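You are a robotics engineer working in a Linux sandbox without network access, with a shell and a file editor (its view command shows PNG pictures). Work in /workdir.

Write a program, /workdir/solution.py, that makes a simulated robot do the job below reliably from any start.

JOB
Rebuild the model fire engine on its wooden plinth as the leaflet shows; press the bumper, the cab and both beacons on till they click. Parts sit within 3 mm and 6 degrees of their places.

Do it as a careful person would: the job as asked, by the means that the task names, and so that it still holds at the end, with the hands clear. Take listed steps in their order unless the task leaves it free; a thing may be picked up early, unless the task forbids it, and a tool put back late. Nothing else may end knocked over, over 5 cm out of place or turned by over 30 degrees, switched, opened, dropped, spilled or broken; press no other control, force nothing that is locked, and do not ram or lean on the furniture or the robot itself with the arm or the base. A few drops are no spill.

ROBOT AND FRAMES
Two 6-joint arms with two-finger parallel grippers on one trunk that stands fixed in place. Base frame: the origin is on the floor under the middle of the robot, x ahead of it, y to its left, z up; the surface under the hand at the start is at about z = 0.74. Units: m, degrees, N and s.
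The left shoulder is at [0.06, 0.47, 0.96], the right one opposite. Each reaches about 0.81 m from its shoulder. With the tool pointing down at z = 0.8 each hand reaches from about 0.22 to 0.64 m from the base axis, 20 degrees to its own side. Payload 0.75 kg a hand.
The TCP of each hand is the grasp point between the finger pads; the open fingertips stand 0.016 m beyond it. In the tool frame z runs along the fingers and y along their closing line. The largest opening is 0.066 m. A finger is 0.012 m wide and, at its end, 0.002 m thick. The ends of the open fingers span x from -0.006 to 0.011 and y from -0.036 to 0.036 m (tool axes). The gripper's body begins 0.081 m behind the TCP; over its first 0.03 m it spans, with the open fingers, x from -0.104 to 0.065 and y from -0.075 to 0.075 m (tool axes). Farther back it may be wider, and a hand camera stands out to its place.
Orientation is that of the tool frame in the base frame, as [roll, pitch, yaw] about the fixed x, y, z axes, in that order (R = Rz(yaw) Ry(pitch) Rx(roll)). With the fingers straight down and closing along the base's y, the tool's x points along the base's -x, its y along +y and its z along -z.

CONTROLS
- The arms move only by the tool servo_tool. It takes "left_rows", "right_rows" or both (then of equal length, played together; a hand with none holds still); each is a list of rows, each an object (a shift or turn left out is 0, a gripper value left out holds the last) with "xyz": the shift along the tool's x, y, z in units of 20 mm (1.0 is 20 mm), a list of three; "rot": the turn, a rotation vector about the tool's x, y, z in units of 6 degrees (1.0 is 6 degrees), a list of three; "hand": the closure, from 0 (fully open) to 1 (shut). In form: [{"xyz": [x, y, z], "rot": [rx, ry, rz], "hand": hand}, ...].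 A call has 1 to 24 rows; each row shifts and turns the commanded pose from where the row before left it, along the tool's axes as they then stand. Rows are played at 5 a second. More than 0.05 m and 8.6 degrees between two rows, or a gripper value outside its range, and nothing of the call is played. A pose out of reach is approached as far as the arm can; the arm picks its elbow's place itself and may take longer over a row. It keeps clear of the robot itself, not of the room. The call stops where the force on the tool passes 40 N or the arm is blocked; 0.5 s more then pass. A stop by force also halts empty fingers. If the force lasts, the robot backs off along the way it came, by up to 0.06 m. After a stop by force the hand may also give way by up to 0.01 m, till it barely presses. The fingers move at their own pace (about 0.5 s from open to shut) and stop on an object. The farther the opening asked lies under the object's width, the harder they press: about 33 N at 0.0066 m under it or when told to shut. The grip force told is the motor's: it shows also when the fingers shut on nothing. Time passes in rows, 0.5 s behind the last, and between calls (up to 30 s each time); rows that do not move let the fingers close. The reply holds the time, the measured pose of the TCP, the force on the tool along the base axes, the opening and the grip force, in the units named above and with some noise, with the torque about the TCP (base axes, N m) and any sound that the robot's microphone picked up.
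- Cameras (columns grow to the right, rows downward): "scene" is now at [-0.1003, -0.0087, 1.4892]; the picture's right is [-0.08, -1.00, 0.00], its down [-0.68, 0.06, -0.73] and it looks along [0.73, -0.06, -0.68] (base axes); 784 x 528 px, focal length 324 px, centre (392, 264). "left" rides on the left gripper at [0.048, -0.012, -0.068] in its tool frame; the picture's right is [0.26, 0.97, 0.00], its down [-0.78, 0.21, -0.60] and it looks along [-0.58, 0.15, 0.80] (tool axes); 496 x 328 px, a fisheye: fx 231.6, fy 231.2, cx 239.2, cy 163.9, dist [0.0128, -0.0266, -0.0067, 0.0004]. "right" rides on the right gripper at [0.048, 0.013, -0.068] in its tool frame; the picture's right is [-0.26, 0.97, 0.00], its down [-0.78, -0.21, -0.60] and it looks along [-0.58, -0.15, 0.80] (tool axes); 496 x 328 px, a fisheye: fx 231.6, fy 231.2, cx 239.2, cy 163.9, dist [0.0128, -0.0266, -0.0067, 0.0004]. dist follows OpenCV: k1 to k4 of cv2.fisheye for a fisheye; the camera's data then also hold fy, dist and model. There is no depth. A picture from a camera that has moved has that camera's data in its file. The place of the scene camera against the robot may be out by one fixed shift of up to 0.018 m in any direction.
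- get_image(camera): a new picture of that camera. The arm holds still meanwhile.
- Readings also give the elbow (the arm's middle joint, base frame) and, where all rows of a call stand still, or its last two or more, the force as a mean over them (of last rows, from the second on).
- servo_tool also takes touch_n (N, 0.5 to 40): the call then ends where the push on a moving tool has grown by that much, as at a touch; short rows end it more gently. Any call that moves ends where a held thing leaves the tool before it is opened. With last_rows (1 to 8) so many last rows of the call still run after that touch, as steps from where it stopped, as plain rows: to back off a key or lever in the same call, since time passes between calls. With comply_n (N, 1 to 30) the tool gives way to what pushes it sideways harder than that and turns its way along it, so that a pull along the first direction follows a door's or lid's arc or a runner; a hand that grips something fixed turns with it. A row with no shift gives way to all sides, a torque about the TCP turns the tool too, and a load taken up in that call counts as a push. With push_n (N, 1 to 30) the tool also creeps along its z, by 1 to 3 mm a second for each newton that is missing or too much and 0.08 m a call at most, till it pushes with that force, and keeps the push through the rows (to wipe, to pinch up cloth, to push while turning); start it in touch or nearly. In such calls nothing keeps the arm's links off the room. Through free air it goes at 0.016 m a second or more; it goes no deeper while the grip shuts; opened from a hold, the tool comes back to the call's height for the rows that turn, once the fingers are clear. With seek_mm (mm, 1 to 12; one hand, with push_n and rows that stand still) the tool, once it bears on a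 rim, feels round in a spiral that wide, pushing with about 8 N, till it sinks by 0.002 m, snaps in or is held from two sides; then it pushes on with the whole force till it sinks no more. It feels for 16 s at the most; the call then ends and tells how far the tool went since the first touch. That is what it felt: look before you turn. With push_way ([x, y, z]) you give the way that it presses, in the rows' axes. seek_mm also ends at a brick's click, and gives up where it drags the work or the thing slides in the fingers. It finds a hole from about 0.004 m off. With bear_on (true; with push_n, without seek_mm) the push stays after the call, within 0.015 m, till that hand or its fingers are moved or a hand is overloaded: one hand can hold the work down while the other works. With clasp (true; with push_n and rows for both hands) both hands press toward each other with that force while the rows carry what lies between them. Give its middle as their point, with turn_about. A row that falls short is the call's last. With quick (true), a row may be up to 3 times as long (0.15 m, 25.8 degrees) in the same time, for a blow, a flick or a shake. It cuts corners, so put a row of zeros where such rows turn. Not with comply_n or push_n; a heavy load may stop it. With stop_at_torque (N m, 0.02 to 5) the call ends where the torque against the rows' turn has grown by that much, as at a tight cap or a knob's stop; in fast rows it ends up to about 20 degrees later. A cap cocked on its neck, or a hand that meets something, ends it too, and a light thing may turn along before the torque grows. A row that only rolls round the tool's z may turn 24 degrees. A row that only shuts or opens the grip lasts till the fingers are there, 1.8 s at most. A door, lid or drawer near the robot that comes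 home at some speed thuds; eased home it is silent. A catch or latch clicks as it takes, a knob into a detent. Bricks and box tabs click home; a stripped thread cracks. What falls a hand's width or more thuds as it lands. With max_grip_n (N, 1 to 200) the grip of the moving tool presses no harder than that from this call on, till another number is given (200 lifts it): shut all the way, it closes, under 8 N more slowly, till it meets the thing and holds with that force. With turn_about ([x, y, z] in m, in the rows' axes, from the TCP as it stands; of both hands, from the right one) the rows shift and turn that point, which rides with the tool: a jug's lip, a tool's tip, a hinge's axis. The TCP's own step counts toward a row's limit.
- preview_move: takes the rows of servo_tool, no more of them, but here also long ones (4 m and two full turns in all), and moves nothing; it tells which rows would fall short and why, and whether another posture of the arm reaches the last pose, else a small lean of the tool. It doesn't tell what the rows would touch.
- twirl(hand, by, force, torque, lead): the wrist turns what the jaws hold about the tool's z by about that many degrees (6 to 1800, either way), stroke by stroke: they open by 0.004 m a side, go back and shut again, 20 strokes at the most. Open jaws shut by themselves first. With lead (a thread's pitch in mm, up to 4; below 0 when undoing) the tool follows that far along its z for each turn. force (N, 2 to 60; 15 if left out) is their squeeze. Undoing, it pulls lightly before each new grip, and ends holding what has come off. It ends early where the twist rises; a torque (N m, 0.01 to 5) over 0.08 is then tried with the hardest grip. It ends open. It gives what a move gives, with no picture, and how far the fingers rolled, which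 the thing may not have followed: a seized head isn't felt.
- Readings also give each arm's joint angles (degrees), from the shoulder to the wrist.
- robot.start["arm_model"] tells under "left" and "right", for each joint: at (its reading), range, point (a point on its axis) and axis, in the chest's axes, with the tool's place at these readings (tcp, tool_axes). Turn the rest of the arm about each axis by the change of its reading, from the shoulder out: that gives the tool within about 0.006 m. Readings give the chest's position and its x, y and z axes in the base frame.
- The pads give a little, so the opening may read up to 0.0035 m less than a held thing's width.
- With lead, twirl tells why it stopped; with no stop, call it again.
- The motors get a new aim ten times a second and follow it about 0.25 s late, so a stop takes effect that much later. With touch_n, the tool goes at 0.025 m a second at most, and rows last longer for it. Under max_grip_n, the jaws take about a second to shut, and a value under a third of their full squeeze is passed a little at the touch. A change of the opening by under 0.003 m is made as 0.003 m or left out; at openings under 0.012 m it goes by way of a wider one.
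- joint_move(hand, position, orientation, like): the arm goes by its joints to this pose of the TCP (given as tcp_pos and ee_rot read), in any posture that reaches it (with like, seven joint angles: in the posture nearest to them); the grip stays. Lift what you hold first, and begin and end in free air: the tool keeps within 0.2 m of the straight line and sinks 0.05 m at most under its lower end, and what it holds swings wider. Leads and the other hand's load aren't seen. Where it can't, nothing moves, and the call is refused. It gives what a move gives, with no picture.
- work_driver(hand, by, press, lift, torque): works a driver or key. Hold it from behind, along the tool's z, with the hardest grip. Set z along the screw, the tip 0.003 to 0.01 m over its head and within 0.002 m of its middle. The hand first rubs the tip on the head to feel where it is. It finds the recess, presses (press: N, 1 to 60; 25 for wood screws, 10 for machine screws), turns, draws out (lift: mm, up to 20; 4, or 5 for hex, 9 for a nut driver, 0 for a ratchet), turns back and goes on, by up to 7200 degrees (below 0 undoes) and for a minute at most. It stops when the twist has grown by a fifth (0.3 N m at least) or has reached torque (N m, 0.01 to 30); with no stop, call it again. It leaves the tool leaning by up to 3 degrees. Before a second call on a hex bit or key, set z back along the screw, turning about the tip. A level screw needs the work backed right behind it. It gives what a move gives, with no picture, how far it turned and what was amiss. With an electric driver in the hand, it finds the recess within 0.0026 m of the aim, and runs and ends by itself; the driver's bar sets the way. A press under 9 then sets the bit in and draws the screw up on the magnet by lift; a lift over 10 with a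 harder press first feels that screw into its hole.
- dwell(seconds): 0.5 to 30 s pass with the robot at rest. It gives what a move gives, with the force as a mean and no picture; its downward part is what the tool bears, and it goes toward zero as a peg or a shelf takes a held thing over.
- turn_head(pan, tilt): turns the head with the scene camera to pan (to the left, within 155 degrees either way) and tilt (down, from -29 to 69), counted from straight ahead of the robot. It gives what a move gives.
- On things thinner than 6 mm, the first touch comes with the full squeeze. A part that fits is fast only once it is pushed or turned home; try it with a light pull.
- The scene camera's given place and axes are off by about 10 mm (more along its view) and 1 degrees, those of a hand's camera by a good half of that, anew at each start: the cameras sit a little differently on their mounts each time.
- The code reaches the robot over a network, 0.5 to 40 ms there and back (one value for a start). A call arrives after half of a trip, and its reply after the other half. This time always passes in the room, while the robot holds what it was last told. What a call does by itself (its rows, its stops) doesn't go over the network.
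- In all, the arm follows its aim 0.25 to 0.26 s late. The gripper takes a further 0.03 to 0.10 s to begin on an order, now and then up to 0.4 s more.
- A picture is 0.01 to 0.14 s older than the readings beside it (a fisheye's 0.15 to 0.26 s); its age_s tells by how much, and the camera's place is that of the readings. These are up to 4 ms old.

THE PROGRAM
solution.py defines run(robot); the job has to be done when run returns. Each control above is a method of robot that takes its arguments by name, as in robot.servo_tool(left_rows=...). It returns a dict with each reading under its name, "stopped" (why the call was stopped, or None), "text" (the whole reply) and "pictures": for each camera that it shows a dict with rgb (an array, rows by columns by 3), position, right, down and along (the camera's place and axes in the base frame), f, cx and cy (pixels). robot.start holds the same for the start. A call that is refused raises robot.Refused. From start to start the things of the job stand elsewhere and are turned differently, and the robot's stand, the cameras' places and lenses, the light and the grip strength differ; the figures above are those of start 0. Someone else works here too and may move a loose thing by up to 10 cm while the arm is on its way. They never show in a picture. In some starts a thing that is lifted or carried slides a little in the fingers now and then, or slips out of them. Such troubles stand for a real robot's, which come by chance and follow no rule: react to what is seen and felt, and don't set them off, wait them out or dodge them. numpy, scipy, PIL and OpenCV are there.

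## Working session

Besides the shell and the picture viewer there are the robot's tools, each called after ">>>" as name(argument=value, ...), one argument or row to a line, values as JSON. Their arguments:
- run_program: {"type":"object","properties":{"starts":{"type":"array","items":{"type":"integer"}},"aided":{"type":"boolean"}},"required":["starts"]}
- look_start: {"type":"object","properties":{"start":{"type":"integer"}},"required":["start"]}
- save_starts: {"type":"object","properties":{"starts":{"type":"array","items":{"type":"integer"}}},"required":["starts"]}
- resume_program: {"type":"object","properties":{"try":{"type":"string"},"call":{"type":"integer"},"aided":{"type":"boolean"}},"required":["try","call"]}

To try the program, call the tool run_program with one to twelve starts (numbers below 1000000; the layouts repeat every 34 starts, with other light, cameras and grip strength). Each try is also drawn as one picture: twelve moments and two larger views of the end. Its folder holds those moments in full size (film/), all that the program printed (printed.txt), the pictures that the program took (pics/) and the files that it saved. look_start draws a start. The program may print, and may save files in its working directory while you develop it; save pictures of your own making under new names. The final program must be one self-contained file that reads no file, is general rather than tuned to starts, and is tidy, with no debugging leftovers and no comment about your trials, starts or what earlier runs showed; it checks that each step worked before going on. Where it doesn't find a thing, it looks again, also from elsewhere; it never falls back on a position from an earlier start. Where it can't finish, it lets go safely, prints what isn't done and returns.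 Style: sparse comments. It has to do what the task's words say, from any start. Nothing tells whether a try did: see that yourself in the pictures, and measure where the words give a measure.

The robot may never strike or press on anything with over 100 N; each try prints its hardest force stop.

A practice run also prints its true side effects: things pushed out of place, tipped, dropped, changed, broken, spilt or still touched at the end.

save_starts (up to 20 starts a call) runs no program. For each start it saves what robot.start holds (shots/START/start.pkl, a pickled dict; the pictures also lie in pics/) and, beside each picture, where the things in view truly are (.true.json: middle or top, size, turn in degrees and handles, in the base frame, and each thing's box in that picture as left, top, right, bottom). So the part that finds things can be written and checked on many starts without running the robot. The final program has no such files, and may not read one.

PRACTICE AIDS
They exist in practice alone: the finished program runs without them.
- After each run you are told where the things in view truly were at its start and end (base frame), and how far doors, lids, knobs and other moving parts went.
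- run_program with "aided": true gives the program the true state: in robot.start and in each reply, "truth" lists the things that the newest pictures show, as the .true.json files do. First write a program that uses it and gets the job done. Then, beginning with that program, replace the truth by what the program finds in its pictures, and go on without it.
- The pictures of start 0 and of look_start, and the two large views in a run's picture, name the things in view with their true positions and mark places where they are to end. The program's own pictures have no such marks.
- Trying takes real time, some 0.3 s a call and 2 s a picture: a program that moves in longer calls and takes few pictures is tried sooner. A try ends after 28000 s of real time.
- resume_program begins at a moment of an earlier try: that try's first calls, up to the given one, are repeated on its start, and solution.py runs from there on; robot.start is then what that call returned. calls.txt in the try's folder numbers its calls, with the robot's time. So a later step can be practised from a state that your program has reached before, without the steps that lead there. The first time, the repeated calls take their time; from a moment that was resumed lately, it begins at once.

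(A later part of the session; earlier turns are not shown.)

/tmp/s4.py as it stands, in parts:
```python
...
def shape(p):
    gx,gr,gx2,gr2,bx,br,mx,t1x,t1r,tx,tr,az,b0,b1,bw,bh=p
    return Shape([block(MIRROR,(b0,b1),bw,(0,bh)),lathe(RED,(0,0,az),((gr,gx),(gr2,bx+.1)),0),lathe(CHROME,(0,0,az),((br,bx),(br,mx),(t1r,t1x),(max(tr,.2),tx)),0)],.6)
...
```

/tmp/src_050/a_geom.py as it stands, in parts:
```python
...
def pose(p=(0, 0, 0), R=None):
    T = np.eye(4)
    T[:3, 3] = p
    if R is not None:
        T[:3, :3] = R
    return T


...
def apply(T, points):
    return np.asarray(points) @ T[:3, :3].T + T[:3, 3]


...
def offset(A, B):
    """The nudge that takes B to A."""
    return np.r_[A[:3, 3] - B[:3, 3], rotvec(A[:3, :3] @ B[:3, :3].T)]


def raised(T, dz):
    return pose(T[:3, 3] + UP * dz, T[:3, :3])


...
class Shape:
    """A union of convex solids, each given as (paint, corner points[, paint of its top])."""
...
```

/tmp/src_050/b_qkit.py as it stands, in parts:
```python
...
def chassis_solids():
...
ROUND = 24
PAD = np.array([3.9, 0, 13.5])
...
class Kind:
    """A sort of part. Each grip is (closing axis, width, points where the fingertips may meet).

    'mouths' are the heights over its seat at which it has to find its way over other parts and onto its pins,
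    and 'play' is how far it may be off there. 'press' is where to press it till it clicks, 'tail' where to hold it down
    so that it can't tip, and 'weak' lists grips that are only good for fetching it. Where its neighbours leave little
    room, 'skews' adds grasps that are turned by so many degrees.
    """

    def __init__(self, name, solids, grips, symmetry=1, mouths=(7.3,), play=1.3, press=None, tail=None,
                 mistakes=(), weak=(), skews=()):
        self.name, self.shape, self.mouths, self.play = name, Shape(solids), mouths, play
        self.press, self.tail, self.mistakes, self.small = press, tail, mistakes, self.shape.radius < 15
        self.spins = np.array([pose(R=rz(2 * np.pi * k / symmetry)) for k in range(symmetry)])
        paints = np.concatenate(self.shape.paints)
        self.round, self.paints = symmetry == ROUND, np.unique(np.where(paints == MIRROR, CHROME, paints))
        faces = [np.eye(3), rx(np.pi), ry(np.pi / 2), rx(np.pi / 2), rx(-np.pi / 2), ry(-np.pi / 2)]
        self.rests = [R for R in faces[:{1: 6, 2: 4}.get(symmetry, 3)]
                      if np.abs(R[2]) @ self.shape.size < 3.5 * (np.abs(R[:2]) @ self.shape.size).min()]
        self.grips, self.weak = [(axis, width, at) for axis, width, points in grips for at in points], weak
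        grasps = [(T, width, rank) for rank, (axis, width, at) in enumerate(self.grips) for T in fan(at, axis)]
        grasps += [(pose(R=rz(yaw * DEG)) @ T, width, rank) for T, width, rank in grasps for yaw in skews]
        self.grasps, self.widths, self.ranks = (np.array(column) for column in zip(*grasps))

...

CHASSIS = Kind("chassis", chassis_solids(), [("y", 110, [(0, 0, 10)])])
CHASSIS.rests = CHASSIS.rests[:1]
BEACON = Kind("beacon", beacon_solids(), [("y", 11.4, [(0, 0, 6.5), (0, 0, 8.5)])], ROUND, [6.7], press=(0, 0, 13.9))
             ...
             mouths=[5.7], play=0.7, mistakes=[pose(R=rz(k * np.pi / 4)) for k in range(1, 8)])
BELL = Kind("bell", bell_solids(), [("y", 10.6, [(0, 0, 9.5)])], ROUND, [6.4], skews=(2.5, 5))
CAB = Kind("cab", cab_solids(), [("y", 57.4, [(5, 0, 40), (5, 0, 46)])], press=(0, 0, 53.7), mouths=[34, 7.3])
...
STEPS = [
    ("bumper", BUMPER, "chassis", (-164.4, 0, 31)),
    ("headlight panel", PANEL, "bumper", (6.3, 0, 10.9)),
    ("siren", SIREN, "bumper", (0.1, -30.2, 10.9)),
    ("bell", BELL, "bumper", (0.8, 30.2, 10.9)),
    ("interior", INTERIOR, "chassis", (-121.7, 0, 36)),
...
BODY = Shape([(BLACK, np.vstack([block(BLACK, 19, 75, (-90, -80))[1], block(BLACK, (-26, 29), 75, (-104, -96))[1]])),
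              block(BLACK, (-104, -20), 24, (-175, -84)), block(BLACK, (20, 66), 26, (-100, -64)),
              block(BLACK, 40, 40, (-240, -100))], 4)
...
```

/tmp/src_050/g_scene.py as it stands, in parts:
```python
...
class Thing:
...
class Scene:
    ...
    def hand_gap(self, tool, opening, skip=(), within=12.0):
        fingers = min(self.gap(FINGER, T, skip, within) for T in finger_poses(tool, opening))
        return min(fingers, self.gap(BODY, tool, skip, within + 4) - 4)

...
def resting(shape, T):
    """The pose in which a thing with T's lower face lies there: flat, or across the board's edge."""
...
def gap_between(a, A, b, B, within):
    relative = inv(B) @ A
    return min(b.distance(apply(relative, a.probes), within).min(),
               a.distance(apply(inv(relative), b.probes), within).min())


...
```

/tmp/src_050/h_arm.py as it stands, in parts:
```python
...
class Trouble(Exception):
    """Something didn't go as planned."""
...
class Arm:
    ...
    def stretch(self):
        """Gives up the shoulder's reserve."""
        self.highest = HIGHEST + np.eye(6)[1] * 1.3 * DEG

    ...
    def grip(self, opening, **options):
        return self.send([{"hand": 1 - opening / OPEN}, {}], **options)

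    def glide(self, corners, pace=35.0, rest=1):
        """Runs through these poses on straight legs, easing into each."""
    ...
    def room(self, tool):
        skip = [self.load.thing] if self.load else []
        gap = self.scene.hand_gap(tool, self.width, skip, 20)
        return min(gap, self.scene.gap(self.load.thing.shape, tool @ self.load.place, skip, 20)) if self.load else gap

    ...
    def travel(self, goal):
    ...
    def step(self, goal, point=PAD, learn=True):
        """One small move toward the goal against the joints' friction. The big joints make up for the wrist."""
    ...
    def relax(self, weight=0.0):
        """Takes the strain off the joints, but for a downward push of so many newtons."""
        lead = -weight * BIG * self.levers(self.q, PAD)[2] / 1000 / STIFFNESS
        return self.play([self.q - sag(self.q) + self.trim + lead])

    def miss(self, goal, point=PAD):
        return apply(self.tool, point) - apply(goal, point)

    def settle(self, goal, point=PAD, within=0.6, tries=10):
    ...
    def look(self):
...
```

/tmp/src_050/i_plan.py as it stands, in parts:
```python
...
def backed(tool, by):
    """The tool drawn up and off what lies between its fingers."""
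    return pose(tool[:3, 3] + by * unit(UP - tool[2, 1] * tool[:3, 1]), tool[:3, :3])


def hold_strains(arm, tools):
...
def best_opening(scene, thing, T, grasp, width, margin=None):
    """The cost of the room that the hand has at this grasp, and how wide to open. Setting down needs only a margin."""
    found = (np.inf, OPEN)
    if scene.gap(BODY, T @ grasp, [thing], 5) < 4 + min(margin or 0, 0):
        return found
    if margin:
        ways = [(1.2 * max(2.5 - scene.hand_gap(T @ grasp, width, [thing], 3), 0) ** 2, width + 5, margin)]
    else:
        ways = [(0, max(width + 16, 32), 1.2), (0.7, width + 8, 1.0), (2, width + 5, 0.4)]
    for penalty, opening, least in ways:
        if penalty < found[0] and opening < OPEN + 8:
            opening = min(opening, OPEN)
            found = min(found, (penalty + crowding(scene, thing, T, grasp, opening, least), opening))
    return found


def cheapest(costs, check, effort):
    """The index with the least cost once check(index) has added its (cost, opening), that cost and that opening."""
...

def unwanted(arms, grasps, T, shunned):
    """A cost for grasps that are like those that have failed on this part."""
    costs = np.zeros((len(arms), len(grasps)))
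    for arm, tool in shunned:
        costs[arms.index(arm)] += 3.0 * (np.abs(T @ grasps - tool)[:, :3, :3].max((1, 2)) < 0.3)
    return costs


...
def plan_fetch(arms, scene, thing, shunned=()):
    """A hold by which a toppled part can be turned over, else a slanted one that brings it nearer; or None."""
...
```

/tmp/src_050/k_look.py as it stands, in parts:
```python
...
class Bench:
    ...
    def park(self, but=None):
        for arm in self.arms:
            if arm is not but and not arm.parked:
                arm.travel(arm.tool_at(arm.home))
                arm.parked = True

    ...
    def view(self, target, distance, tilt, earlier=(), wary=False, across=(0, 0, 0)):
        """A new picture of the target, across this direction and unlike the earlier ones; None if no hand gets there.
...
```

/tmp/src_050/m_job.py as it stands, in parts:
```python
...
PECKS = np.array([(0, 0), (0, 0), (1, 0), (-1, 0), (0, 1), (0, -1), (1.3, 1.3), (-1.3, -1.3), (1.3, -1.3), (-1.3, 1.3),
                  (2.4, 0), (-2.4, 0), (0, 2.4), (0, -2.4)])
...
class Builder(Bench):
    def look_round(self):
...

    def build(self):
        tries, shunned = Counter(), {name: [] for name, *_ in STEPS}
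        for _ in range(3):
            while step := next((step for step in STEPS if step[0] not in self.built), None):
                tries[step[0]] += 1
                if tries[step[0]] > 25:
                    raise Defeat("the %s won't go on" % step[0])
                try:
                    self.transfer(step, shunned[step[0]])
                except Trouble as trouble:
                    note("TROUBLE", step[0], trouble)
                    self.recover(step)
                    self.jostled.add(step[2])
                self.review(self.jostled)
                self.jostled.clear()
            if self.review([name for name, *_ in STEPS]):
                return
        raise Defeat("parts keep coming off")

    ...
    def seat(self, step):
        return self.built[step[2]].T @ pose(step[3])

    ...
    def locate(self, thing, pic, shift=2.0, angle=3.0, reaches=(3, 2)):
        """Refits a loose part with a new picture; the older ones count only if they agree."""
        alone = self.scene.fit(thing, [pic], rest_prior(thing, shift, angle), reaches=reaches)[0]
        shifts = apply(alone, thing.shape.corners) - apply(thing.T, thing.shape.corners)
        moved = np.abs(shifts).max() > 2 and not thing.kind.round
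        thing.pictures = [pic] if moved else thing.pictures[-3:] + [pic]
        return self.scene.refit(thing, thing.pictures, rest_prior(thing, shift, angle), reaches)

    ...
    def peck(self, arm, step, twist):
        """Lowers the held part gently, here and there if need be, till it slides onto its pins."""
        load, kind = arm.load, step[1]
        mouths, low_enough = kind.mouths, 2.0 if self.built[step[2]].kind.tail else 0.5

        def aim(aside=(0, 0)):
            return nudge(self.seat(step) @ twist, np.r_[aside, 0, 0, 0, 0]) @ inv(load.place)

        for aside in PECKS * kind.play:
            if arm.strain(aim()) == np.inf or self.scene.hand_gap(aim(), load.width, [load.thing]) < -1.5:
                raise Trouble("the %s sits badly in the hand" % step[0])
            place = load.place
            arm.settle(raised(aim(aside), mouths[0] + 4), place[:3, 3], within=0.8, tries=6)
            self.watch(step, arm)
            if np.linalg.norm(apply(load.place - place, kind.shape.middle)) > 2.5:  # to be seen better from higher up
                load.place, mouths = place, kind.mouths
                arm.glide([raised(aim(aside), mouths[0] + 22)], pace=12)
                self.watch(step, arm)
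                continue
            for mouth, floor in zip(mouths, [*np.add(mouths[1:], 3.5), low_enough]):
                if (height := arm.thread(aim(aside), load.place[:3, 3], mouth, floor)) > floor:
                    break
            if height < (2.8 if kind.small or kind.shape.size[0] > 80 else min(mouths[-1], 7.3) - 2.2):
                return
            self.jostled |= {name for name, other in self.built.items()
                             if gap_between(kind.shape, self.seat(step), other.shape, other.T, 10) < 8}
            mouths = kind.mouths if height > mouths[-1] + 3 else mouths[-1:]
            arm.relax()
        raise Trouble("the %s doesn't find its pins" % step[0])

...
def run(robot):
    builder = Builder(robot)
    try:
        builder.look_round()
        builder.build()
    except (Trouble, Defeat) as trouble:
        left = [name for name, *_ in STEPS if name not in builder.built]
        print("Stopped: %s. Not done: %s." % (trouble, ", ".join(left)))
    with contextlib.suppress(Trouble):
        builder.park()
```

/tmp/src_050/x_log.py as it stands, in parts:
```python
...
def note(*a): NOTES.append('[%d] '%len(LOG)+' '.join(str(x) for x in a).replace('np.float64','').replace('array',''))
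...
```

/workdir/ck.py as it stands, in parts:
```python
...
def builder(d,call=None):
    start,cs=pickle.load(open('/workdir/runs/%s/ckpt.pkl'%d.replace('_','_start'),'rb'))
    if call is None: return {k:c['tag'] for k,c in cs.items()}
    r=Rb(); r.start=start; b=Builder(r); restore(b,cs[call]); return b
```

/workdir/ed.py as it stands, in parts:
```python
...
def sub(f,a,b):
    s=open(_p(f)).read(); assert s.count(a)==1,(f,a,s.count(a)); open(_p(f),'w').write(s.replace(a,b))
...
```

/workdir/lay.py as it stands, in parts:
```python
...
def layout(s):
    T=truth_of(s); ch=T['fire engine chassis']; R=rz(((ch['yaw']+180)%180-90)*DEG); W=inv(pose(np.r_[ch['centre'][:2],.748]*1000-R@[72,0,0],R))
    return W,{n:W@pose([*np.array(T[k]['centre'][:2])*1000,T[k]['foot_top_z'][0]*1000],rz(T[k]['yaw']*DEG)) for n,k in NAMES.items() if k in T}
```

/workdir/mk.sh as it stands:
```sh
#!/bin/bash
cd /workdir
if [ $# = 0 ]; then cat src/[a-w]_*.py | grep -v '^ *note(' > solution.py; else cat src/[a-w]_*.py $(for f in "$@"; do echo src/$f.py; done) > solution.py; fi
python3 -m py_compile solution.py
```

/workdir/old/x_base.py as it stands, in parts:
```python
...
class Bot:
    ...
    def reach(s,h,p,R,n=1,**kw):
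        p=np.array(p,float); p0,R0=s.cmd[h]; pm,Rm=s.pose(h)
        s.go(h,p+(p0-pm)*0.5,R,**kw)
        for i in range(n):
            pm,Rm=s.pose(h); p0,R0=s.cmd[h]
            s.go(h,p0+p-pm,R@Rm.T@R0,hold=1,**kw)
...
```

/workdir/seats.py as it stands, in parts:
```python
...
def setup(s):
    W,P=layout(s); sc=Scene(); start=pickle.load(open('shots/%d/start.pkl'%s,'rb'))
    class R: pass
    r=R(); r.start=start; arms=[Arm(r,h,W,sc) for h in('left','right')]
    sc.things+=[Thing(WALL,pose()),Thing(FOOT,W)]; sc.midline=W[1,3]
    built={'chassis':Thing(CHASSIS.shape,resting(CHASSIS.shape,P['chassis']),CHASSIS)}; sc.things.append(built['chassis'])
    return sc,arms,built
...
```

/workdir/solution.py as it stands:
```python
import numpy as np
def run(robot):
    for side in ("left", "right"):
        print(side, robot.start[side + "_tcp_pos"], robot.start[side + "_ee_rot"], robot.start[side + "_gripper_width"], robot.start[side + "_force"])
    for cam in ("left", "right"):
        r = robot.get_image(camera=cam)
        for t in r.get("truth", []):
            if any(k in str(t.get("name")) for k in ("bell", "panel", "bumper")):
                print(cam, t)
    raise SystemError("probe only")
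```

```bash
cd /workdir && ./mk.sh && cat > /tmp/d2.py <<'E'
from seats import *
def job(s):
    sc,arms,built=setup(s); C=built['chassis'].T; out=[]
    B=C@pose(STEPS[0][3]); seat=B@pose(STEPS[3][3]); sc2=Scene()
    sc2.things+=[Thing(CHASSIS.shape,C),Thing(BUMPER.shape,B),Thing(PANEL.shape,B@pose(STEPS[1][3])),Thing(SIREN.shape,B@pose(STEPS[2][3]))]
    for under in (0,1):
        for lean in (22,26,30,34,38,42,46):
            row=[]
            for az in (18,24,28):
                tool=seat@pose((0,0,9.5),rz((90+az)*DEG)@ry(np.pi-lean*DEG)@rz(np.pi*(1-under)))@pose(-PAD)
                st=[float(hold_strains(a,tool[None])[0]) for a in arms]
                g=[sc2.hand_gap(raised(tool,dz),9.4,[],5) for dz in (0,3.5,6.5)]
                if min(st)<99: row.append('az%d %s %.1f g %.1f/%.1f/%.1f'%(az,'LR'[np.argmin(st)],min(st),*g))
            if row: out.append('  x%+.1f lean %d: %s'%(tool[2,0],lean,' | '.join(row)))
    return s,out
if __name__=='__main__':
    for s,out in map(job,[1,25,28,4]): print(s); print('\n'.join(out))
E
./py /tmp/d2.py
```

```text
1
  x+0.6 lean 38: az18 L 5.8 g 0.0/0.1/-0.0
  x+0.7 lean 42: az18 L 5.0 g -0.5/-0.0/0.0
  x+0.7 lean 46: az18 L 4.7 g -1.1/-0.2/-0.0
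  x-0.7 lean 42: az18 L 7.4 g 0.2/0.1/0.2
  x-0.7 lean 46: az18 L 7.5 g 0.1/0.2/0.1
25
  x+0.4 lean 26: az24 R 4.9 g 0.2/0.9/1.3 | az28 R 4.4 g -1.0/0.1/0.9
  x+0.5 lean 30: az18 R 3.8 g 0.1/0.1/0.0 | az24 R 3.1 g -0.5/0.5/1.1 | az28 R 2.8 g -1.2/-0.4/0.5
  x+0.6 lean 34: az18 R 2.9 g -0.0/0.0/0.0 | az24 R 2.4 g -1.1/-0.1/1.0 | az28 R 2.2 g -2.1/-0.9/0.2
  x+0.6 lean 38: az18 R 2.5 g 0.0/0.1/-0.0 | az24 R 2.2 g -1.8/-0.6/0.5 | az28 R 2.1 g -2.8/-1.4/-0.4
  x+0.7 lean 42: az18 R 2.5 g -0.5/-0.0/0.0 | az24 R 2.2 g -2.5/-1.2/-0.0 | az28 R 2.2 g -3.4/-1.9/-0.7
  x+0.7 lean 46: az18 R 2.6 g -1.1/-0.2/-0.0 | az24 R 2.6 g -3.3/-1.8/-0.7 | az28 R 2.8 g -4.1/-2.6/-1.2
  x-0.5 lean 30: az18 R 5.5 g 0.2/0.2/1.6 | az24 R 4.3 g 1.0/1.4/1.8 | az28 R 3.9 g -0.2/0.7/1.3
  x-0.6 lean 34: az18 R 4.2 g 0.2/0.2/1.2 | az24 R 3.6 g 0.3/1.2/1.6 | az28 R 3.4 g -0.6/0.2/1.0
  x-0.6 lean 38: az18 R 4.1 g 0.2/0.2/0.3 | az24 R 3.7 g -0.2/0.8/1.3 | az28 R 3.5 g -1.1/-0.2/0.9
  x-0.7 lean 42: az18 R 4.5 g 0.2/0.1/0.2 | az24 R 4.2 g -0.6/0.2/1.3 | az28 R 4.1 g -1.8/-0.8/0.3
  x-0.7 lean 46: az18 R 5.1 g 0.1/0.2/0.1 | az24 R 5.0 g -1.2/-0.3/0.7 | az28 R 5.1 g -2.4/-1.0/-0.0
28
  x+0.6 lean 38: az24 R 5.6 g -1.8/-0.6/0.5 | az28 R 4.8 g -2.8/-1.4/-0.4
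  x+0.7 lean 42: az18 R 5.3 g -0.5/-0.0/0.0 | az24 R 4.2 g -2.5/-1.2/-0.0 | az28 R 3.8 g -3.4/-1.9/-0.7
  x+0.7 lean 46: az18 R 4.4 g -1.1/-0.2/-0.0 | az24 R 3.8 g -3.3/-1.8/-0.7 | az28 R 3.5 g -4.1/-2.6/-1.2
  x-0.6 lean 38: az28 R 7.4 g -1.1/-0.2/0.9
  x-0.7 lean 42: az24 R 6.6 g -0.6/0.2/1.3 | az28 R 6.1 g -1.8/-0.8/0.3
  x-0.7 lean 46: az18 R 7.4 g 0.1/0.2/0.1 | az24 R 6.5 g -1.2/-0.3/0.7 | az28 R 6.2 g -2.4/-1.0/-0.0
4
  x+0.4 lean 22: az18 L 3.5 g 0.1/0.1/1.3
  x+0.4 lean 26: az18 L 2.8 g 0.1/0.1/0.9 | az24 L 4.4 g 0.2/0.9/1.3
  x+0.5 lean 30: az18 L 2.5 g 0.1/0.1/0.0 | az24 L 3.8 g -0.5/0.5/1.1
  x+0.6 lean 34: az18 L 2.4 g -0.0/0.0/0.0 | az24 L 3.5 g -1.1/-0.1/1.0 | az28 L 5.0 g -2.1/-0.9/0.2
  x+0.6 lean 38: az18 L 2.5 g 0.0/0.1/-0.0 | az24 L 3.5 g -1.8/-0.6/0.5 | az28 L 4.8 g -2.8/-1.4/-0.4
  x+0.7 lean 42: az18 L 2.6 g -0.5/-0.0/0.0 | az24 L 3.6 g -2.5/-1.2/-0.0 | az28 R 4.2 g -3.4/-1.9/-0.7
  x+0.7 lean 46: az18 L 2.9 g -1.1/-0.2/-0.0 | az24 L 3.9 g -3.3/-1.8/-0.7 | az28 R 3.8 g -4.1/-2.6/-1.2
  x-0.4 lean 22: az18 L 4.3 g 0.4/1.6/3.1
  x-0.4 lean 26: az18 L 3.5 g 0.4/1.0/2.4
  x-0.5 lean 30: az18 L 3.3 g 0.2/0.2/1.6 | az24 L 4.8 g 1.0/1.4/1.8
  x-0.6 lean 34: az18 L 3.6 g 0.2/0.2/1.2 | az24 L 4.7 g 0.3/1.2/1.6 | az28 L 6.3 g -0.6/0.2/1.0
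  x-0.6 lean 38: az18 L 4.0 g 0.2/0.2/0.3 | az24 L 5.0 g -0.2/0.8/1.3 | az28 L 6.4 g -1.1/-0.2/0.9
  x-0.7 lean 42: az18 L 4.6 g 0.2/0.1/0.2 | az24 L 5.6 g -0.6/0.2/1.3 | az28 R 6.7 g -1.8/-0.8/0.3
  x-0.7 lean 46: az18 L 5.5 g 0.1/0.2/0.1 | az24 L 6.4 g -1.2/-0.3/0.7 | az28 R 6.5 g -2.4/-1.0/-0.0
```

```bash
cd /workdir && cat > /tmp/e52.py <<'E'
from ed import *
sub('b_qkit.py','''    so that it can't tip, and 'weak' lists grips that are only good for fetching it. Where its neighbours leave little
    room, 'skews' adds grasps that are turned by so many degrees.
''','''    so that it can't tip, and 'weak' lists grips that are only good for fetching it. Where its neighbours leave little
    room, 'skews' adds grasps that are turned by so many degrees, and it may be left to slide down the last 'drop'.
''')
sub('b_qkit.py','''mistakes=(), weak=(), skews=()):
        self.name, self.shape, self.mouths, self.play = name, Shape(solids), mouths, play
''','''mistakes=(), weak=(), skews=(), drop=0.0):
        self.name, self.shape, self.mouths, self.play, self.drop = name, Shape(solids), mouths, play, drop
''')
sub('b_qkit.py','''[("y", 10.6, [(0, 0, 9.5)])], ROUND, [6.4], skews=(2.5, 5))''','''[("y", 10.6, [(0, 0, 9.7)])], ROUND, [6.4], skews=(4, 7, 9.5), drop=3.5)''')
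sub('b_qkit.py','''CHASSIS = Kind("chassis", chassis_solids(), [("y", 110, [(0, 0, 10)])])
''','''CHASSIS = Kind("chassis", chassis_solids(), [("y", 48, [(-163, 0, 29)]), ("y", 56, [(-139, 0, 34), (-60, 0, 42)])])
''')
sub('i_plan.py','''        ways = [(1.2 * max(2.5 - scene.hand_gap(T @ grasp, width, [thing], 3), 0) ** 2, width + 5, margin)]
''','''        drop = thing.kind.drop
        squeeze = sum(weight * max(2.5 - scene.hand_gap(raised(T @ grasp, dz), width, [thing], 3), 0) ** 2
                      for dz, weight in ([(0, 0.3), (drop, 0.6), (2 * drop, 1.2)] if drop else [(0, 1.2)]))
        ways, T = [(squeeze, width + 5, margin)], raised(T, drop)
''')
sub('i_plan.py','''def unwanted(''','''def bell_strain(arms, T):
    """How awkward the bell's seat is on a chassis at T. The fingers have to go astride the panel, leaning little."""
    leans = np.arange(0, 46, 7.5)
    point = T @ pose(np.sum([STEPS[0][3], STEPS[3][3], BELL.grips[0][2]], 0), rz(114 * DEG))
    tools = np.array([point @ pose(R=ry(np.pi - lean * DEG) @ rz(np.pi)) @ pose(-PAD) for lean in leans])
    return min(*((hold_strains(arm, tools) + np.maximum(leans - 30, 0) / 2).min() for arm in arms), 30)


def plan_drag(arms, scene, chassis):
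    """A hold on the model and a place close by to draw it to, if that brings the bell's seat into reach; or None."""
    strain = bell_strain(arms, chassis.T)
    plan = strain > 5 and plan_fetch(arms, scene, chassis)
    if not plan:
        return None
    held = apply(chassis.T @ plan.grasp, PAD)
    lever = held - chassis.centre

    def dragged(shift):
        swing = np.cross(lever, shift)[2] / (lever @ lever + 105 ** 2)  # as its friction lets it turn
        return pose(held + shift, rz(swing)) @ pose(-held) @ chassis.T

    def check(i):
        way = [dragged(share * shifts[i]) for share in (0.33, 0.67, 1)]
        free = np.linalg.norm((way[-1] - chassis.T)[:2, 3]) < 38 and all(
            gap_between(chassis.shape, T, other.shape, other.T, 8) > 6
            and gap_between(BODY, T @ plan.grasp, other.shape, other.T, 8) > 4
            for T in way for other in scene.things[1:] if other is not chassis)
        return plan.arm.strain(way[-1] @ plan.grasp) / 20 if free else np.inf, way[-1]

    shifts = np.array(list(itertools.product(range(-60, 1, 6), range(-36, 37, 6), [0])), float)
    costs = np.array([bell_strain(arms, dragged(shift)) + np.linalg.norm(shift) / 40 for shift in shifts])
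    _, cost, plan.goal = cheapest(costs, check, len(shifts)) or (None, np.inf, None)
    return plan if cost < strain - 1 else None


def unwanted(''')
sub('m_job.py','''    def build(self):
''','''    def draw_nearer(self):
        """Draws the model a little toward the robot if its far front corner is barely in reach."""
        chassis = self.built["chassis"]
        plan = plan_drag(self.arms, self.scene, chassis)
        if plan is None:
            return
        arm = plan.arm
        note("DRAG", arm.side, apply(plan.grasp, PAD), (chassis.T @ plan.grasp)[:3, :3].T, fmt(offset(plan.goal, chassis.T)))
        with contextlib.suppress(Trouble):
            self.park(but=arm)
            arm.travel(backed(chassis.T @ plan.grasp, 50))
            self.locate(chassis, arm.look(), 1, 0.4)
            for dz in (30, 20, 12, 8, 4, 0):
                arm.settle(backed(chassis.T @ plan.grasp, dz), within=1.2, tries=4)
            arm.relax()
            arm.grip(0, max_grip_n=25)
            note("   gripped", arm.width, arm.miss(chassis.T @ plan.grasp))
            if abs(arm.width - plan.width) < 6:
                place = inv(arm.tool) @ chassis.T
                arm.glide([plan.goal @ inv(place)], pace=4)
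                arm.settle(plan.goal @ inv(place), within=3, tries=3)
                chassis.T, chassis.pictures = resting(chassis.shape, arm.tool @ place), []
                note("   dragged", fmt(offset(chassis.T, plan.goal)), arm.width, arm.reply[arm.side + "_force"])
            arm.relax()
            arm.grip(OPEN)
            arm.glide([backed(arm.tool, 50)], pace=12)
        for along in (-160, -60, 120, -160):
            if pic := self.view(apply(chassis.T, (along, 0, 40)), 210, 25, chassis.pictures):
                self.locate(chassis, pic, 4, 3, (9, 6, 4, 3, 2))
                note("   refit", fmt(offset(chassis.T, plan.goal)), len(chassis.pictures))

    def build(self):
''')
sub('m_job.py','''        builder.look_round()
''','''        builder.look_round()
        builder.draw_nearer()
''')
sub('m_job.py','''        for aside in PECKS * kind.play:
            if arm.strain(aim()) == np.inf or self.scene.hand_gap(aim(), load.width, [load.thing]) < -1.5:
                raise Trouble("the %s sits badly in the hand" % step[0])
''','''        def room(height):
            return self.scene.hand_gap(raised(aim(), height), load.width, [load.thing])

        while low_enough < kind.drop and room(low_enough - 0.5) < 1.5:
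            low_enough += 1
        on_pins = max(2.8, low_enough + 0.8) if kind.small or kind.shape.size[0] > 80 else min(mouths[-1], 7.3) - 2.2
        for aside in PECKS * kind.play:
            note("   PECK", aside, low_enough, "room %.1f %.1f %.1f" % (room(0), room(3.5), room(7)), arm.strain(aim()), load.width, (inv(self.seat(step)) @ aim())[:3, 2], aim()[2, 0])
            if arm.strain(aim()) == np.inf:
                arm.stretch()
            if arm.strain(aim()) == np.inf or room(kind.drop) < -1.5:
                raise Trouble("the %s sits badly in the hand" % step[0])
''')
sub('m_job.py','''            if height < (2.8 if kind.small or kind.shape.size[0] > 80 else min(mouths[-1], 7.3) - 2.2):
''','''            if height < on_pins:
''')
E
./py /tmp/e52.py && cat > /tmp/d3.py <<'E'
from seats import *
def job(s):
    sc,arms,built=setup(s); W,P=layout(s); C=built['chassis']; st=bell_strain(arms,C.T); out='%d %.1f'%(s,st)
    if st>5:
        for name,kind,*_ in STEPS:
            if name in P: sc.things.append(Thing(kind.shape,resting(kind.shape,P[name]),kind))
        t=time.process_time(); p=plan_drag(arms,sc,C)
        out+=' none' if not p else ' %s cost %.1f at %s w %.1f op %.1f axes %s move %s -> %.1f'%(p.arm.side,p.cost,apply(p.grasp,PAD),p.width,p.opening,(C.T@p.grasp)[:3,1:3].T.ravel(),fmt(offset(p.goal,C.T)),bell_strain(arms,p.goal))
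        out+=' t %.0f\n'%(time.process_time()-t)
    return out
if __name__=='__main__':
    from multiprocessing import Pool
    with Pool(2) as p: print(' | '.join(p.map(job,range(34),1)))
E
time ./py /tmp/d3.py
```

```text
0 1.3 | 1 30.0 left cost 2.2 at [-163.    0.   29.] w 50.4 op 66.0 axes [-0.97 -0.21 -0.14  0.22 -0.46 -0.86] move [-1.77 36.06  0.    0.    0.    1.49] -> 4.3 t 0
 | 2 1.1 | 3 0.6 | 4 3.8 | 5 0.0 | 6 1.1 | 7 1.1 | 8 1.1 | 9 3.4 | 10 1.2 | 11 1.7 | 12 0.6 | 13 1.0 | 14 0.8 | 15 0.6 | 16 1.2 | 17 0.9 | 18 1.0 | 19 0.7 | 20 0.8 | 21 1.2 | 22 0.8 | 23 2.6 | 24 1.1 | 25 3.1 | 26 0.7 | 27 1.1 | 28 9.6 right cost 1.8 at [-60.   0.  42.] w 56.6 op 66.0 axes [-0.99 -0.   -0.14  0.13  0.26 -0.96] move [-27.19 -23.35   0.     0.     0.     8.44] -> 1.9 t 0
 | 29 1.1 | 30 1.1 | 31 1.1 | 32 1.1 | 33 1.1
real	0m3.093s
user	0m4.642s
sys	0m0.392s
```

```bash
cd /workdir; ls; ls src; cat mk.sh; cat src/x_log.py; cat src/y_stop.py; diff -r src /tmp/src_050 | head -300
```

```text
__pycache__
bn.py
both.sh
c1.py
c2.py
cfit.py
ck.py
crops.py
d1.py
d2.py
d3.py
d4.py
d5.py
dev.py
e1.py
e2.py
e3.py
ed.py
f1.py
fake.py
fake2.py
ffit.py
fin.py
g1.py
g2.py
h1.py
k1.py
lay.py
mfit.py
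mk.sh
mon.sh
n.sh
o3.py
old
ortho.py
p1.py
p2.py
p3.py
p4.py
p5.py
p6.py
pfit.py
pics
pk.py
plans.py
plot.py
prep.py
py
q1.py
q2.py
q3.py
q4.py
q5.py
q6.py
r1.py
r2.py
r3.py
r4.py
r5.py
r6.py
r7.py
reg.py
runs
s1.py
seats.py
shots
solution.py
src
start0
sv.py
t1.py
t10.py
t11.py
t2.py
t3.py
t4.py
t5.py
t6.py
t7.py
t8.py
t9.py
tab.py
tab2.py
tab3.py
u1.py
u2.py
u3.py
u4.py
u5.py
u6.py
u7.py
util.py
v
v1.py
v2.py
v3.py
v4.py
v5.py
w1.py
a_geom.py
b_prim.py
b_qkit.py
c_pic.py
d_kin.py
e_fit.py
e_load.py
f_find.py
g_scene.py
g_stray.py
h_arm.py
i_plan.py
k_look.py
m_job.py
x_log.py
y1.py
y2.py
y_stop.py
#!/bin/bash
cd /workdir
if [ $# = 0 ]; then cat src/[a-w]_*.py | grep -v '^ *note(' > solution.py; else cat src/[a-w]_*.py $(for f in "$@"; do echo src/$f.py; done) > solution.py; fi
python3 -m py_compile solution.py


import pickle, time, traceback
np.set_printoptions(suppress=True, linewidth=220, precision=2)
LOG=[]; NOTES=[]
def fmt(x): return ' '.join('%.2f'%v for v in np.r_[x[:3],x[3:]/DEG])
def note(*a): NOTES.append('[%d] '%len(LOG)+' '.join(str(x) for x in a).replace('np.float64','').replace('array',''))
class Spy:
    def __init__(s,robot):
        s.robot=robot; s.start=robot.start; s.Refused=robot.Refused; s.truth={}; s.n=0; s.see(robot.start); s.cpu=0
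    def see(s,r):
        for t in r.get('truth') or []:
            k=t['name']
            if 'beacon' in k:
                ks=[n for n in s.truth if 'beacon' in n]
                d=[np.linalg.norm(np.array(s.truth[n]['centre'])-t['centre']) for n in ks]
                k=ks[int(np.argmin(d))] if ks and (min(d)<.005 or len(ks)==2) else 'amber beacon %d'%len(ks)
            s.truth[k]=t
    def __getattr__(s,name):
        def call(**kw):
            r=getattr(s.robot,name)(**kw); s.see(r); d=dict(r)
            if r.get('pictures'):
                d['pictures']={}
                for c,p in r['pictures'].items(): s.n+=1; d['pictures'][c]={k:v for k,v in p.items() if k!='rgb'}; d['pictures'][c]['n']=s.n
            LOG.append((name,kw,d))
            odd=[l for l in r.get('text','').split('\n') if l and not l.startswith(('time','left','right','chest','head','stops so','stopped in'))]
            if name!='get_image' and (odd or r.get('stopped')): note('   >>',name,str(r.get('stopped'))[:110],odd)
            return r
        return call
NAMES={'bumper':'front bumper','headlight panel':'headlight panel','siren':'siren','bell':'brass bell','interior':'cab interior','cab':'fire engine cab','left beacon':'amber beacon 0','right beacon':'amber beacon 1','cradle':'boom cradle','engine cover':'engine cover','ladder':'yellow ladder','locker':'tool locker','turret':'boom turret','main boom':'main boom','basket boom':'basket boom','basket':'rescue basket','chassis':'fire engine chassis'}
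SHOTS=[]
_look=Arm.look
def look(self):
    g=self.cal.camera(self.q); p=_look(self); p.n=self.robot.n
    if not p.sure or np.abs(offset(p.T,g)[:3]).max()>1.5: note('   look',self.side,p.n,p.sure,fmt(offset(p.T,g)))
    SHOTS.append(dict(n=p.n,side=self.side,T=p.T,mount=self.mount,opening=p.opening,call=len(LOG),things=[(t.kind.name,t.T) for t in self.scene.things if t.kind],load=(self.load.thing.kind.name,self.load.place) if self.load else None))
    return p
Arm.look=look
_settle=Arm.settle
def settle(self,goal,point=PAD,**k):
    n=len(LOG); m=self.miss(goal,point); r=_settle(self,goal,point,**k)
    if not r or len(LOG)-n>5: note('   settle',r,len(LOG)-n,m,'->',self.miss(goal,point),offset(self.tool,goal)[3:]/DEG,'trim',self.trim/DEG)
    return r
Arm.settle=settle
def dump(extra=None):
    pickle.dump(dict(log=LOG,shots=SHOTS,extra=extra),open('log.pkl','wb')); open('notes.txt','w').write('\n'.join(NOTES)+'\n')
B=[]
def truth_pose(t):
    return B[0].W@pose([*np.array(t['centre'][:2])*1000,t['foot_top_z'][0]*1000],rz(t['yaw']*DEG))
def versus(thing):
    """the truth of this thing against the estimate: centre shift, yaw, true tilt"""
    b=B[0]
    if getattr(b,'W',None) is None: return ''
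    name=NAMES[next(n for n,k,*_ in STEPS+[('chassis',CHASSIS)] if k is thing.kind)].rstrip(' 01')
    ts=[t for k,t in b.robot.truth.items() if k.startswith(name)]
    if not ts: return 'no truth'
    d,t=min(((apply(b.W,np.array(t['centre'])*1000)-thing.centre,t) for t in ts),key=lambda p:np.linalg.norm(p[0]))
    return 'TRUTH %s yaw %.0f tilt %s/%.0f'%(d.round(1),rotvec(truth_pose(t)[:3,:3]@thing.T[:3,:3].T)[2]/DEG,t.get('tilt',0),np.arccos(min(1,thing.T[2,2]))/DEG)
_find=Bench.find
def find(self,kinds,*a,**k):
    t0=time.process_time(); was=list(self.scene.things); _find(self,kinds,*a,**k); tr=self.robot.truth; r=[t for t in self.scene.things if t not in was]
    if len(r)>10 and tr:
        ok=[x for x in r if x.kind.name!='beacon' and NAMES[next(n for n,k,*_ in STEPS if k is x.kind)] in tr]
        A=np.array([tr[NAMES[next(n for n,k,*_ in STEPS if k is x.kind)]]['centre'] for x in ok])*1000; Q=np.array([x.centre for x in ok]); keep=np.ones(len(A),bool)
        for lim in (20,5,2.5,0):
            a=A[keep]-A[keep].mean(0); b=Q[keep]-Q[keep].mean(0)
            th=np.arctan2((a[:,0]*b[:,1]-a[:,1]*b[:,0]).sum(),(a[:,:2]*b[:,:2]).sum()); self.W=pose(Q[keep].mean(0)-rz(th)@A[keep].mean(0),rz(th))
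            e=np.linalg.norm(apply(self.W,A)-Q,axis=1); keep=e<max(lim,np.median(e)*2)
    for x in r:
        if len(r)<=10 or x.merit<1.2 or x.lead<.15 or tr and x in ok and e[ok.index(x)]>2.5: note('   found',x.kind.name,x.centre.round(),'%.2f %.2f'%(x.merit,x.lead),versus(x))
    note('   find took %.0f s'%(time.process_time()-t0))
Bench.find=find
_in_hand=Builder.in_hand
def in_hand(self,arm,pic,*a):
    P=arm.load.place; _in_hand(self,arm,pic,*a); note('   in hand',pic.n,fmt(offset(arm.load.place,P)),'width %.1f'%arm.width,versus(arm.load.thing))
Builder.in_hand=in_hand
_locate=Builder.locate
def locate(self,thing,pic,*a,**k):
    P=thing.T; r=_locate(self,thing,pic,*a,**k); note('   locate',pic.n,fmt(offset(thing.T,P)),'share %.2f'%r,versus(thing)); return r
Builder.locate=locate
_inspect=Builder.inspect
def inspect(self,thing,*a,**k):
    ok=_inspect(self,thing,*a,**k); note('   RESULT',thing.kind.name,self.robot.n,ok,versus(thing)); return ok
Builder.inspect=inspect
_init=Builder.__init__
def init(self,robot): _init(self,robot); B.append(self)
Builder.__init__=init
CKPT={}; ALLKINDS={k.name:k for k in [CHASSIS]+[s[1] for s in STEPS]}
def checkpoint(b,tag):
    ts=b.scene.things
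    CKPT[len(LOG)]=copy.deepcopy(dict(tag=tag,arms=[{k:(vars(v) if k=='cal' else v) for k,v in vars(a).items() if k not in('robot','scene','load')} for a in b.arms],
        loads=[a.load and dict(vars(a.load),thing=ts.index(a.load.thing)) for a in b.arms],
        things=[(t.kind and t.kind.name,t.T) for t in ts],fallen=[t.fallen for t in ts],built={n:ts.index(t) for n,t in b.built.items()},clues=b.clues,
        midline=b.scene.midline,W=getattr(b,'W',None),truth=b.robot.truth))
    note('CKPT',tag)
def restore(b,c):
    for a,d in zip(b.arms,c['arms']):
        vars(a.cal).update(d.pop('cal')); vars(a).update(d)
    fixed=[b.scene.board.shape,EASEL,WALL,FOOT]
    ts=b.scene.things=[Thing(ALLKINDS[k].shape,T,ALLKINDS[k]) if k else Thing(fixed[i],T) for i,(k,T) in enumerate(c['things'])]
    b.scene.board,b.easel,b.scene.midline,b.W,b.robot.truth=ts[0],ts[1],c['midline'],c['W'],c['truth']
    for t,f in zip(ts,c.get('fallen',[])): t.fallen=f
    b.built={n:ts[i] for n,i in c['built'].items()}; b.clues=c.get('clues',[])
    for a,l in zip(b.arms,c['loads']):
        if l: a.load=Load.__new__(Load); vars(a.load).update(l,thing=ts[l['thing']])
_transfer=Builder.transfer
def transfer(self,step,*a): checkpoint(self,step[0]); return _transfer(self,step,*a)
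Builder.transfer=transfer
_press_home=Builder.press_home
def press_home(self,thing): checkpoint(self,'press '+thing.kind.name); return _press_home(self,thing)
Builder.press_home=press_home
RESUME=None; EXPERIMENT=None
_run=run
def run(robot):
    spy=Spy(robot)
    try:
        if RESUME:
            start,cs=pickle.load(open('/workdir/runs/%s/ckpt.pkl'%RESUME[0],'rb')); spy.start=start; b=Builder(spy); restore(b,cs[RESUME[1]]); LOG.extend([('old',{},{})]*RESUME[1])
            (EXPERIMENT or Builder.build)(b)
        else: _run(spy)
    except Exception: note(traceback.format_exc()); print(traceback.format_exc()[-600:])
    finally:
        b=B[0]; import resource; note('cpu %.0f rss %.0f'%(time.process_time(),resource.getrusage(0).ru_maxrss/1024))
        print('built',len(b.built)-1,'calls',len(LOG),'pictures',spy.n,'troubles',[n.split('TROUBLE')[1] for n in NOTES if 'TROUBLE' in n])
        dump(dict(W=getattr(b,'W',None),built={n:t.T for n,t in b.built.items()},easel=b.easel.T))
        pickle.dump((spy.start,CKPT),open('ckpt.pkl','wb'))

STOP_AFTER='bell'
_finish=Builder.finish
def finish(self,step,*a):
    _finish(self,step,*a)
    if step[0]==STOP_AFTER: raise Defeat('stop')
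Builder.finish=finish
diff -r src/b_qkit.py /tmp/src_050/b_qkit.py
143c143
<     room, 'skews' adds grasps that are turned by so many degrees, and it may be left to slide down the last 'drop'.
---
>     room, 'skews' adds grasps that are turned by so many degrees.
147,148c147,148
<                  mistakes=(), weak=(), skews=(), drop=0.0):
<         self.name, self.shape, self.mouths, self.play, self.drop = name, Shape(solids), mouths, play, drop
---
>                  mistakes=(), weak=(), skews=()):
>         self.name, self.shape, self.mouths, self.play = name, Shape(solids), mouths, play
217c217
< CHASSIS = Kind("chassis", chassis_solids(), [("y", 48, [(-163, 0, 29)]), ("y", 56, [(-139, 0, 34), (-60, 0, 42)])])
---
> CHASSIS = Kind("chassis", chassis_solids(), [("y", 110, [(0, 0, 10)])])
229c229
< BELL = Kind("bell", bell_solids(), [("y", 10.6, [(0, 0, 9.7)])], ROUND, [6.4], skews=(4, 7, 9.5), drop=3.5)
---
> BELL = Kind("bell", bell_solids(), [("y", 10.6, [(0, 0, 9.5)])], ROUND, [6.4], skews=(2.5, 5))
diff -r src/i_plan.py /tmp/src_050/i_plan.py
50,53c50
<         drop = thing.kind.drop
<         squeeze = sum(weight * max(2.5 - scene.hand_gap(raised(T @ grasp, dz), width, [thing], 3), 0) ** 2
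<                       for dz, weight in ([(0, 0.3), (drop, 0.6), (2 * drop, 1.2)] if drop else [(0, 1.2)]))
<         ways, T = [(squeeze, width + 5, margin)], raised(T, drop)
---
>         ways = [(1.2 * max(2.5 - scene.hand_gap(T @ grasp, width, [thing], 3), 0) ** 2, width + 5, margin)]
108,142d104
< 
< 
< def bell_strain(arms, T):
<     """How awkward the bell's seat is on a chassis at T. The fingers have to go astride the panel, leaning little."""
<     leans = np.arange(0, 46, 7.5)
<     point = T @ pose(np.sum([STEPS[0][3], STEPS[3][3], BELL.grips[0][2]], 0), rz(114 * DEG))
<     tools = np.array([point @ pose(R=ry(np.pi - lean * DEG) @ rz(np.pi)) @ pose(-PAD) for lean in leans])
<     return min(*((hold_strains(arm, tools) + np.maximum(leans - 30, 0) / 2).min() for arm in arms), 30)
< 
< 
< def plan_drag(arms, scene, chassis):
<     """A hold on the model and a place close by to draw it to, if that brings the bell's seat into reach; or None."""
<     strain = bell_strain(arms, chassis.T)
<     plan = strain > 5 and plan_fetch(arms, scene, chassis)
<     if not plan:
<         return None
<     held = apply(chassis.T @ plan.grasp, PAD)
<     lever = held - chassis.centre
< 
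<     def dragged(shift):
<         swing = np.cross(lever, shift)[2] / (lever @ lever + 105 ** 2)  # as its friction lets it turn
<         return pose(held + shift, rz(swing)) @ pose(-held) @ chassis.T
< 
<     def check(i):
<         way = [dragged(share * shifts[i]) for share in (0.33, 0.67, 1)]
<         free = np.linalg.norm((way[-1] - chassis.T)[:2, 3]) < 38 and all(
<             gap_between(chassis.shape, T, other.shape, other.T, 8) > 6
<             and gap_between(BODY, T @ plan.grasp, other.shape, other.T, 8) > 4
<             for T in way for other in scene.things[1:] if other is not chassis)
<         return plan.arm.strain(way[-1] @ plan.grasp) / 20 if free else np.inf, way[-1]
< 
<     shifts = np.array(list(itertools.product(range(-60, 1, 6), range(-36, 37, 6), [0])), float)
<     costs = np.array([bell_strain(arms, dragged(shift)) + np.linalg.norm(shift) / 40 for shift in shifts])
<     _, cost, plan.goal = cheapest(costs, check, len(shifts)) or (None, np.inf, None)
<     return plan if cost < strain - 1 else None
diff -r src/m_job.py /tmp/src_050/m_job.py
29,59d28
<     def draw_nearer(self):
<         """Draws the model a little toward the robot if its far front corner is barely in reach."""
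<         chassis = self.built["chassis"]
<         plan = plan_drag(self.arms, self.scene, chassis)
<         if plan is None:
<             return
<         arm = plan.arm
<         note("DRAG", arm.side, apply(plan.grasp, PAD), (chassis.T @ plan.grasp)[:3, :3].T, fmt(offset(plan.goal, chassis.T)))
<         with contextlib.suppress(Trouble):
<             self.park(but=arm)
<             arm.travel(backed(chassis.T @ plan.grasp, 50))
<             self.locate(chassis, arm.look(), 1, 0.4)
<             for dz in (30, 20, 12, 8, 4, 0):
<                 arm.settle(backed(chassis.T @ plan.grasp, dz), within=1.2, tries=4)
<             arm.relax()
<             arm.grip(0, max_grip_n=25)
<             note("   gripped", arm.width, arm.miss(chassis.T @ plan.grasp))
<             if abs(arm.width - plan.width) < 6:
<                 place = inv(arm.tool) @ chassis.T
<                 arm.glide([plan.goal @ inv(place)], pace=4)
<                 arm.settle(plan.goal @ inv(place), within=3, tries=3)
<                 chassis.T, chassis.pictures = resting(chassis.shape, arm.tool @ place), []
<                 note("   dragged", fmt(offset(chassis.T, plan.goal)), arm.width, arm.reply[arm.side + "_force"])
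<             arm.relax()
<             arm.grip(OPEN)
<             arm.glide([backed(arm.tool, 50)], pace=12)
<         for along in (-160, -60, 120, -160):
<             if pic := self.view(apply(chassis.T, (along, 0, 40)), 210, 25, chassis.pictures):
<                 self.locate(chassis, pic, 4, 3, (9, 6, 4, 3, 2))
<                 note("   refit", fmt(offset(chassis.T, plan.goal)), len(chassis.pictures))
< 
329,334d297
<         def room(height):
<             return self.scene.hand_gap(raised(aim(), height), load.width, [load.thing])
< 
<         while low_enough < kind.drop and room(low_enough - 0.5) < 1.5:
<             low_enough += 1
<         on_pins = max(2.8, low_enough + 0.8) if kind.small or kind.shape.size[0] > 80 else min(mouths[-1], 7.3) - 2.2
336,339c299
<             note("   PECK", aside, low_enough, "room %.1f %.1f %.1f" % (room(0), room(3.5), room(7)), arm.strain(aim()), load.width, (inv(self.seat(step)) @ aim())[:3, 2], aim()[2, 0])
<             if arm.strain(aim()) == np.inf:
<                 arm.stretch()
<             if arm.strain(aim()) == np.inf or room(kind.drop) < -1.5:
---
>             if arm.strain(aim()) == np.inf or self.scene.hand_gap(aim(), load.width, [load.thing]) < -1.5:
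352c312
<             if height < on_pins:
---
>             if height < (2.8 if kind.small or kind.shape.size[0] > 80 else min(mouths[-1], 7.3) - 2.2):
475d434
<         builder.draw_nearer()
```

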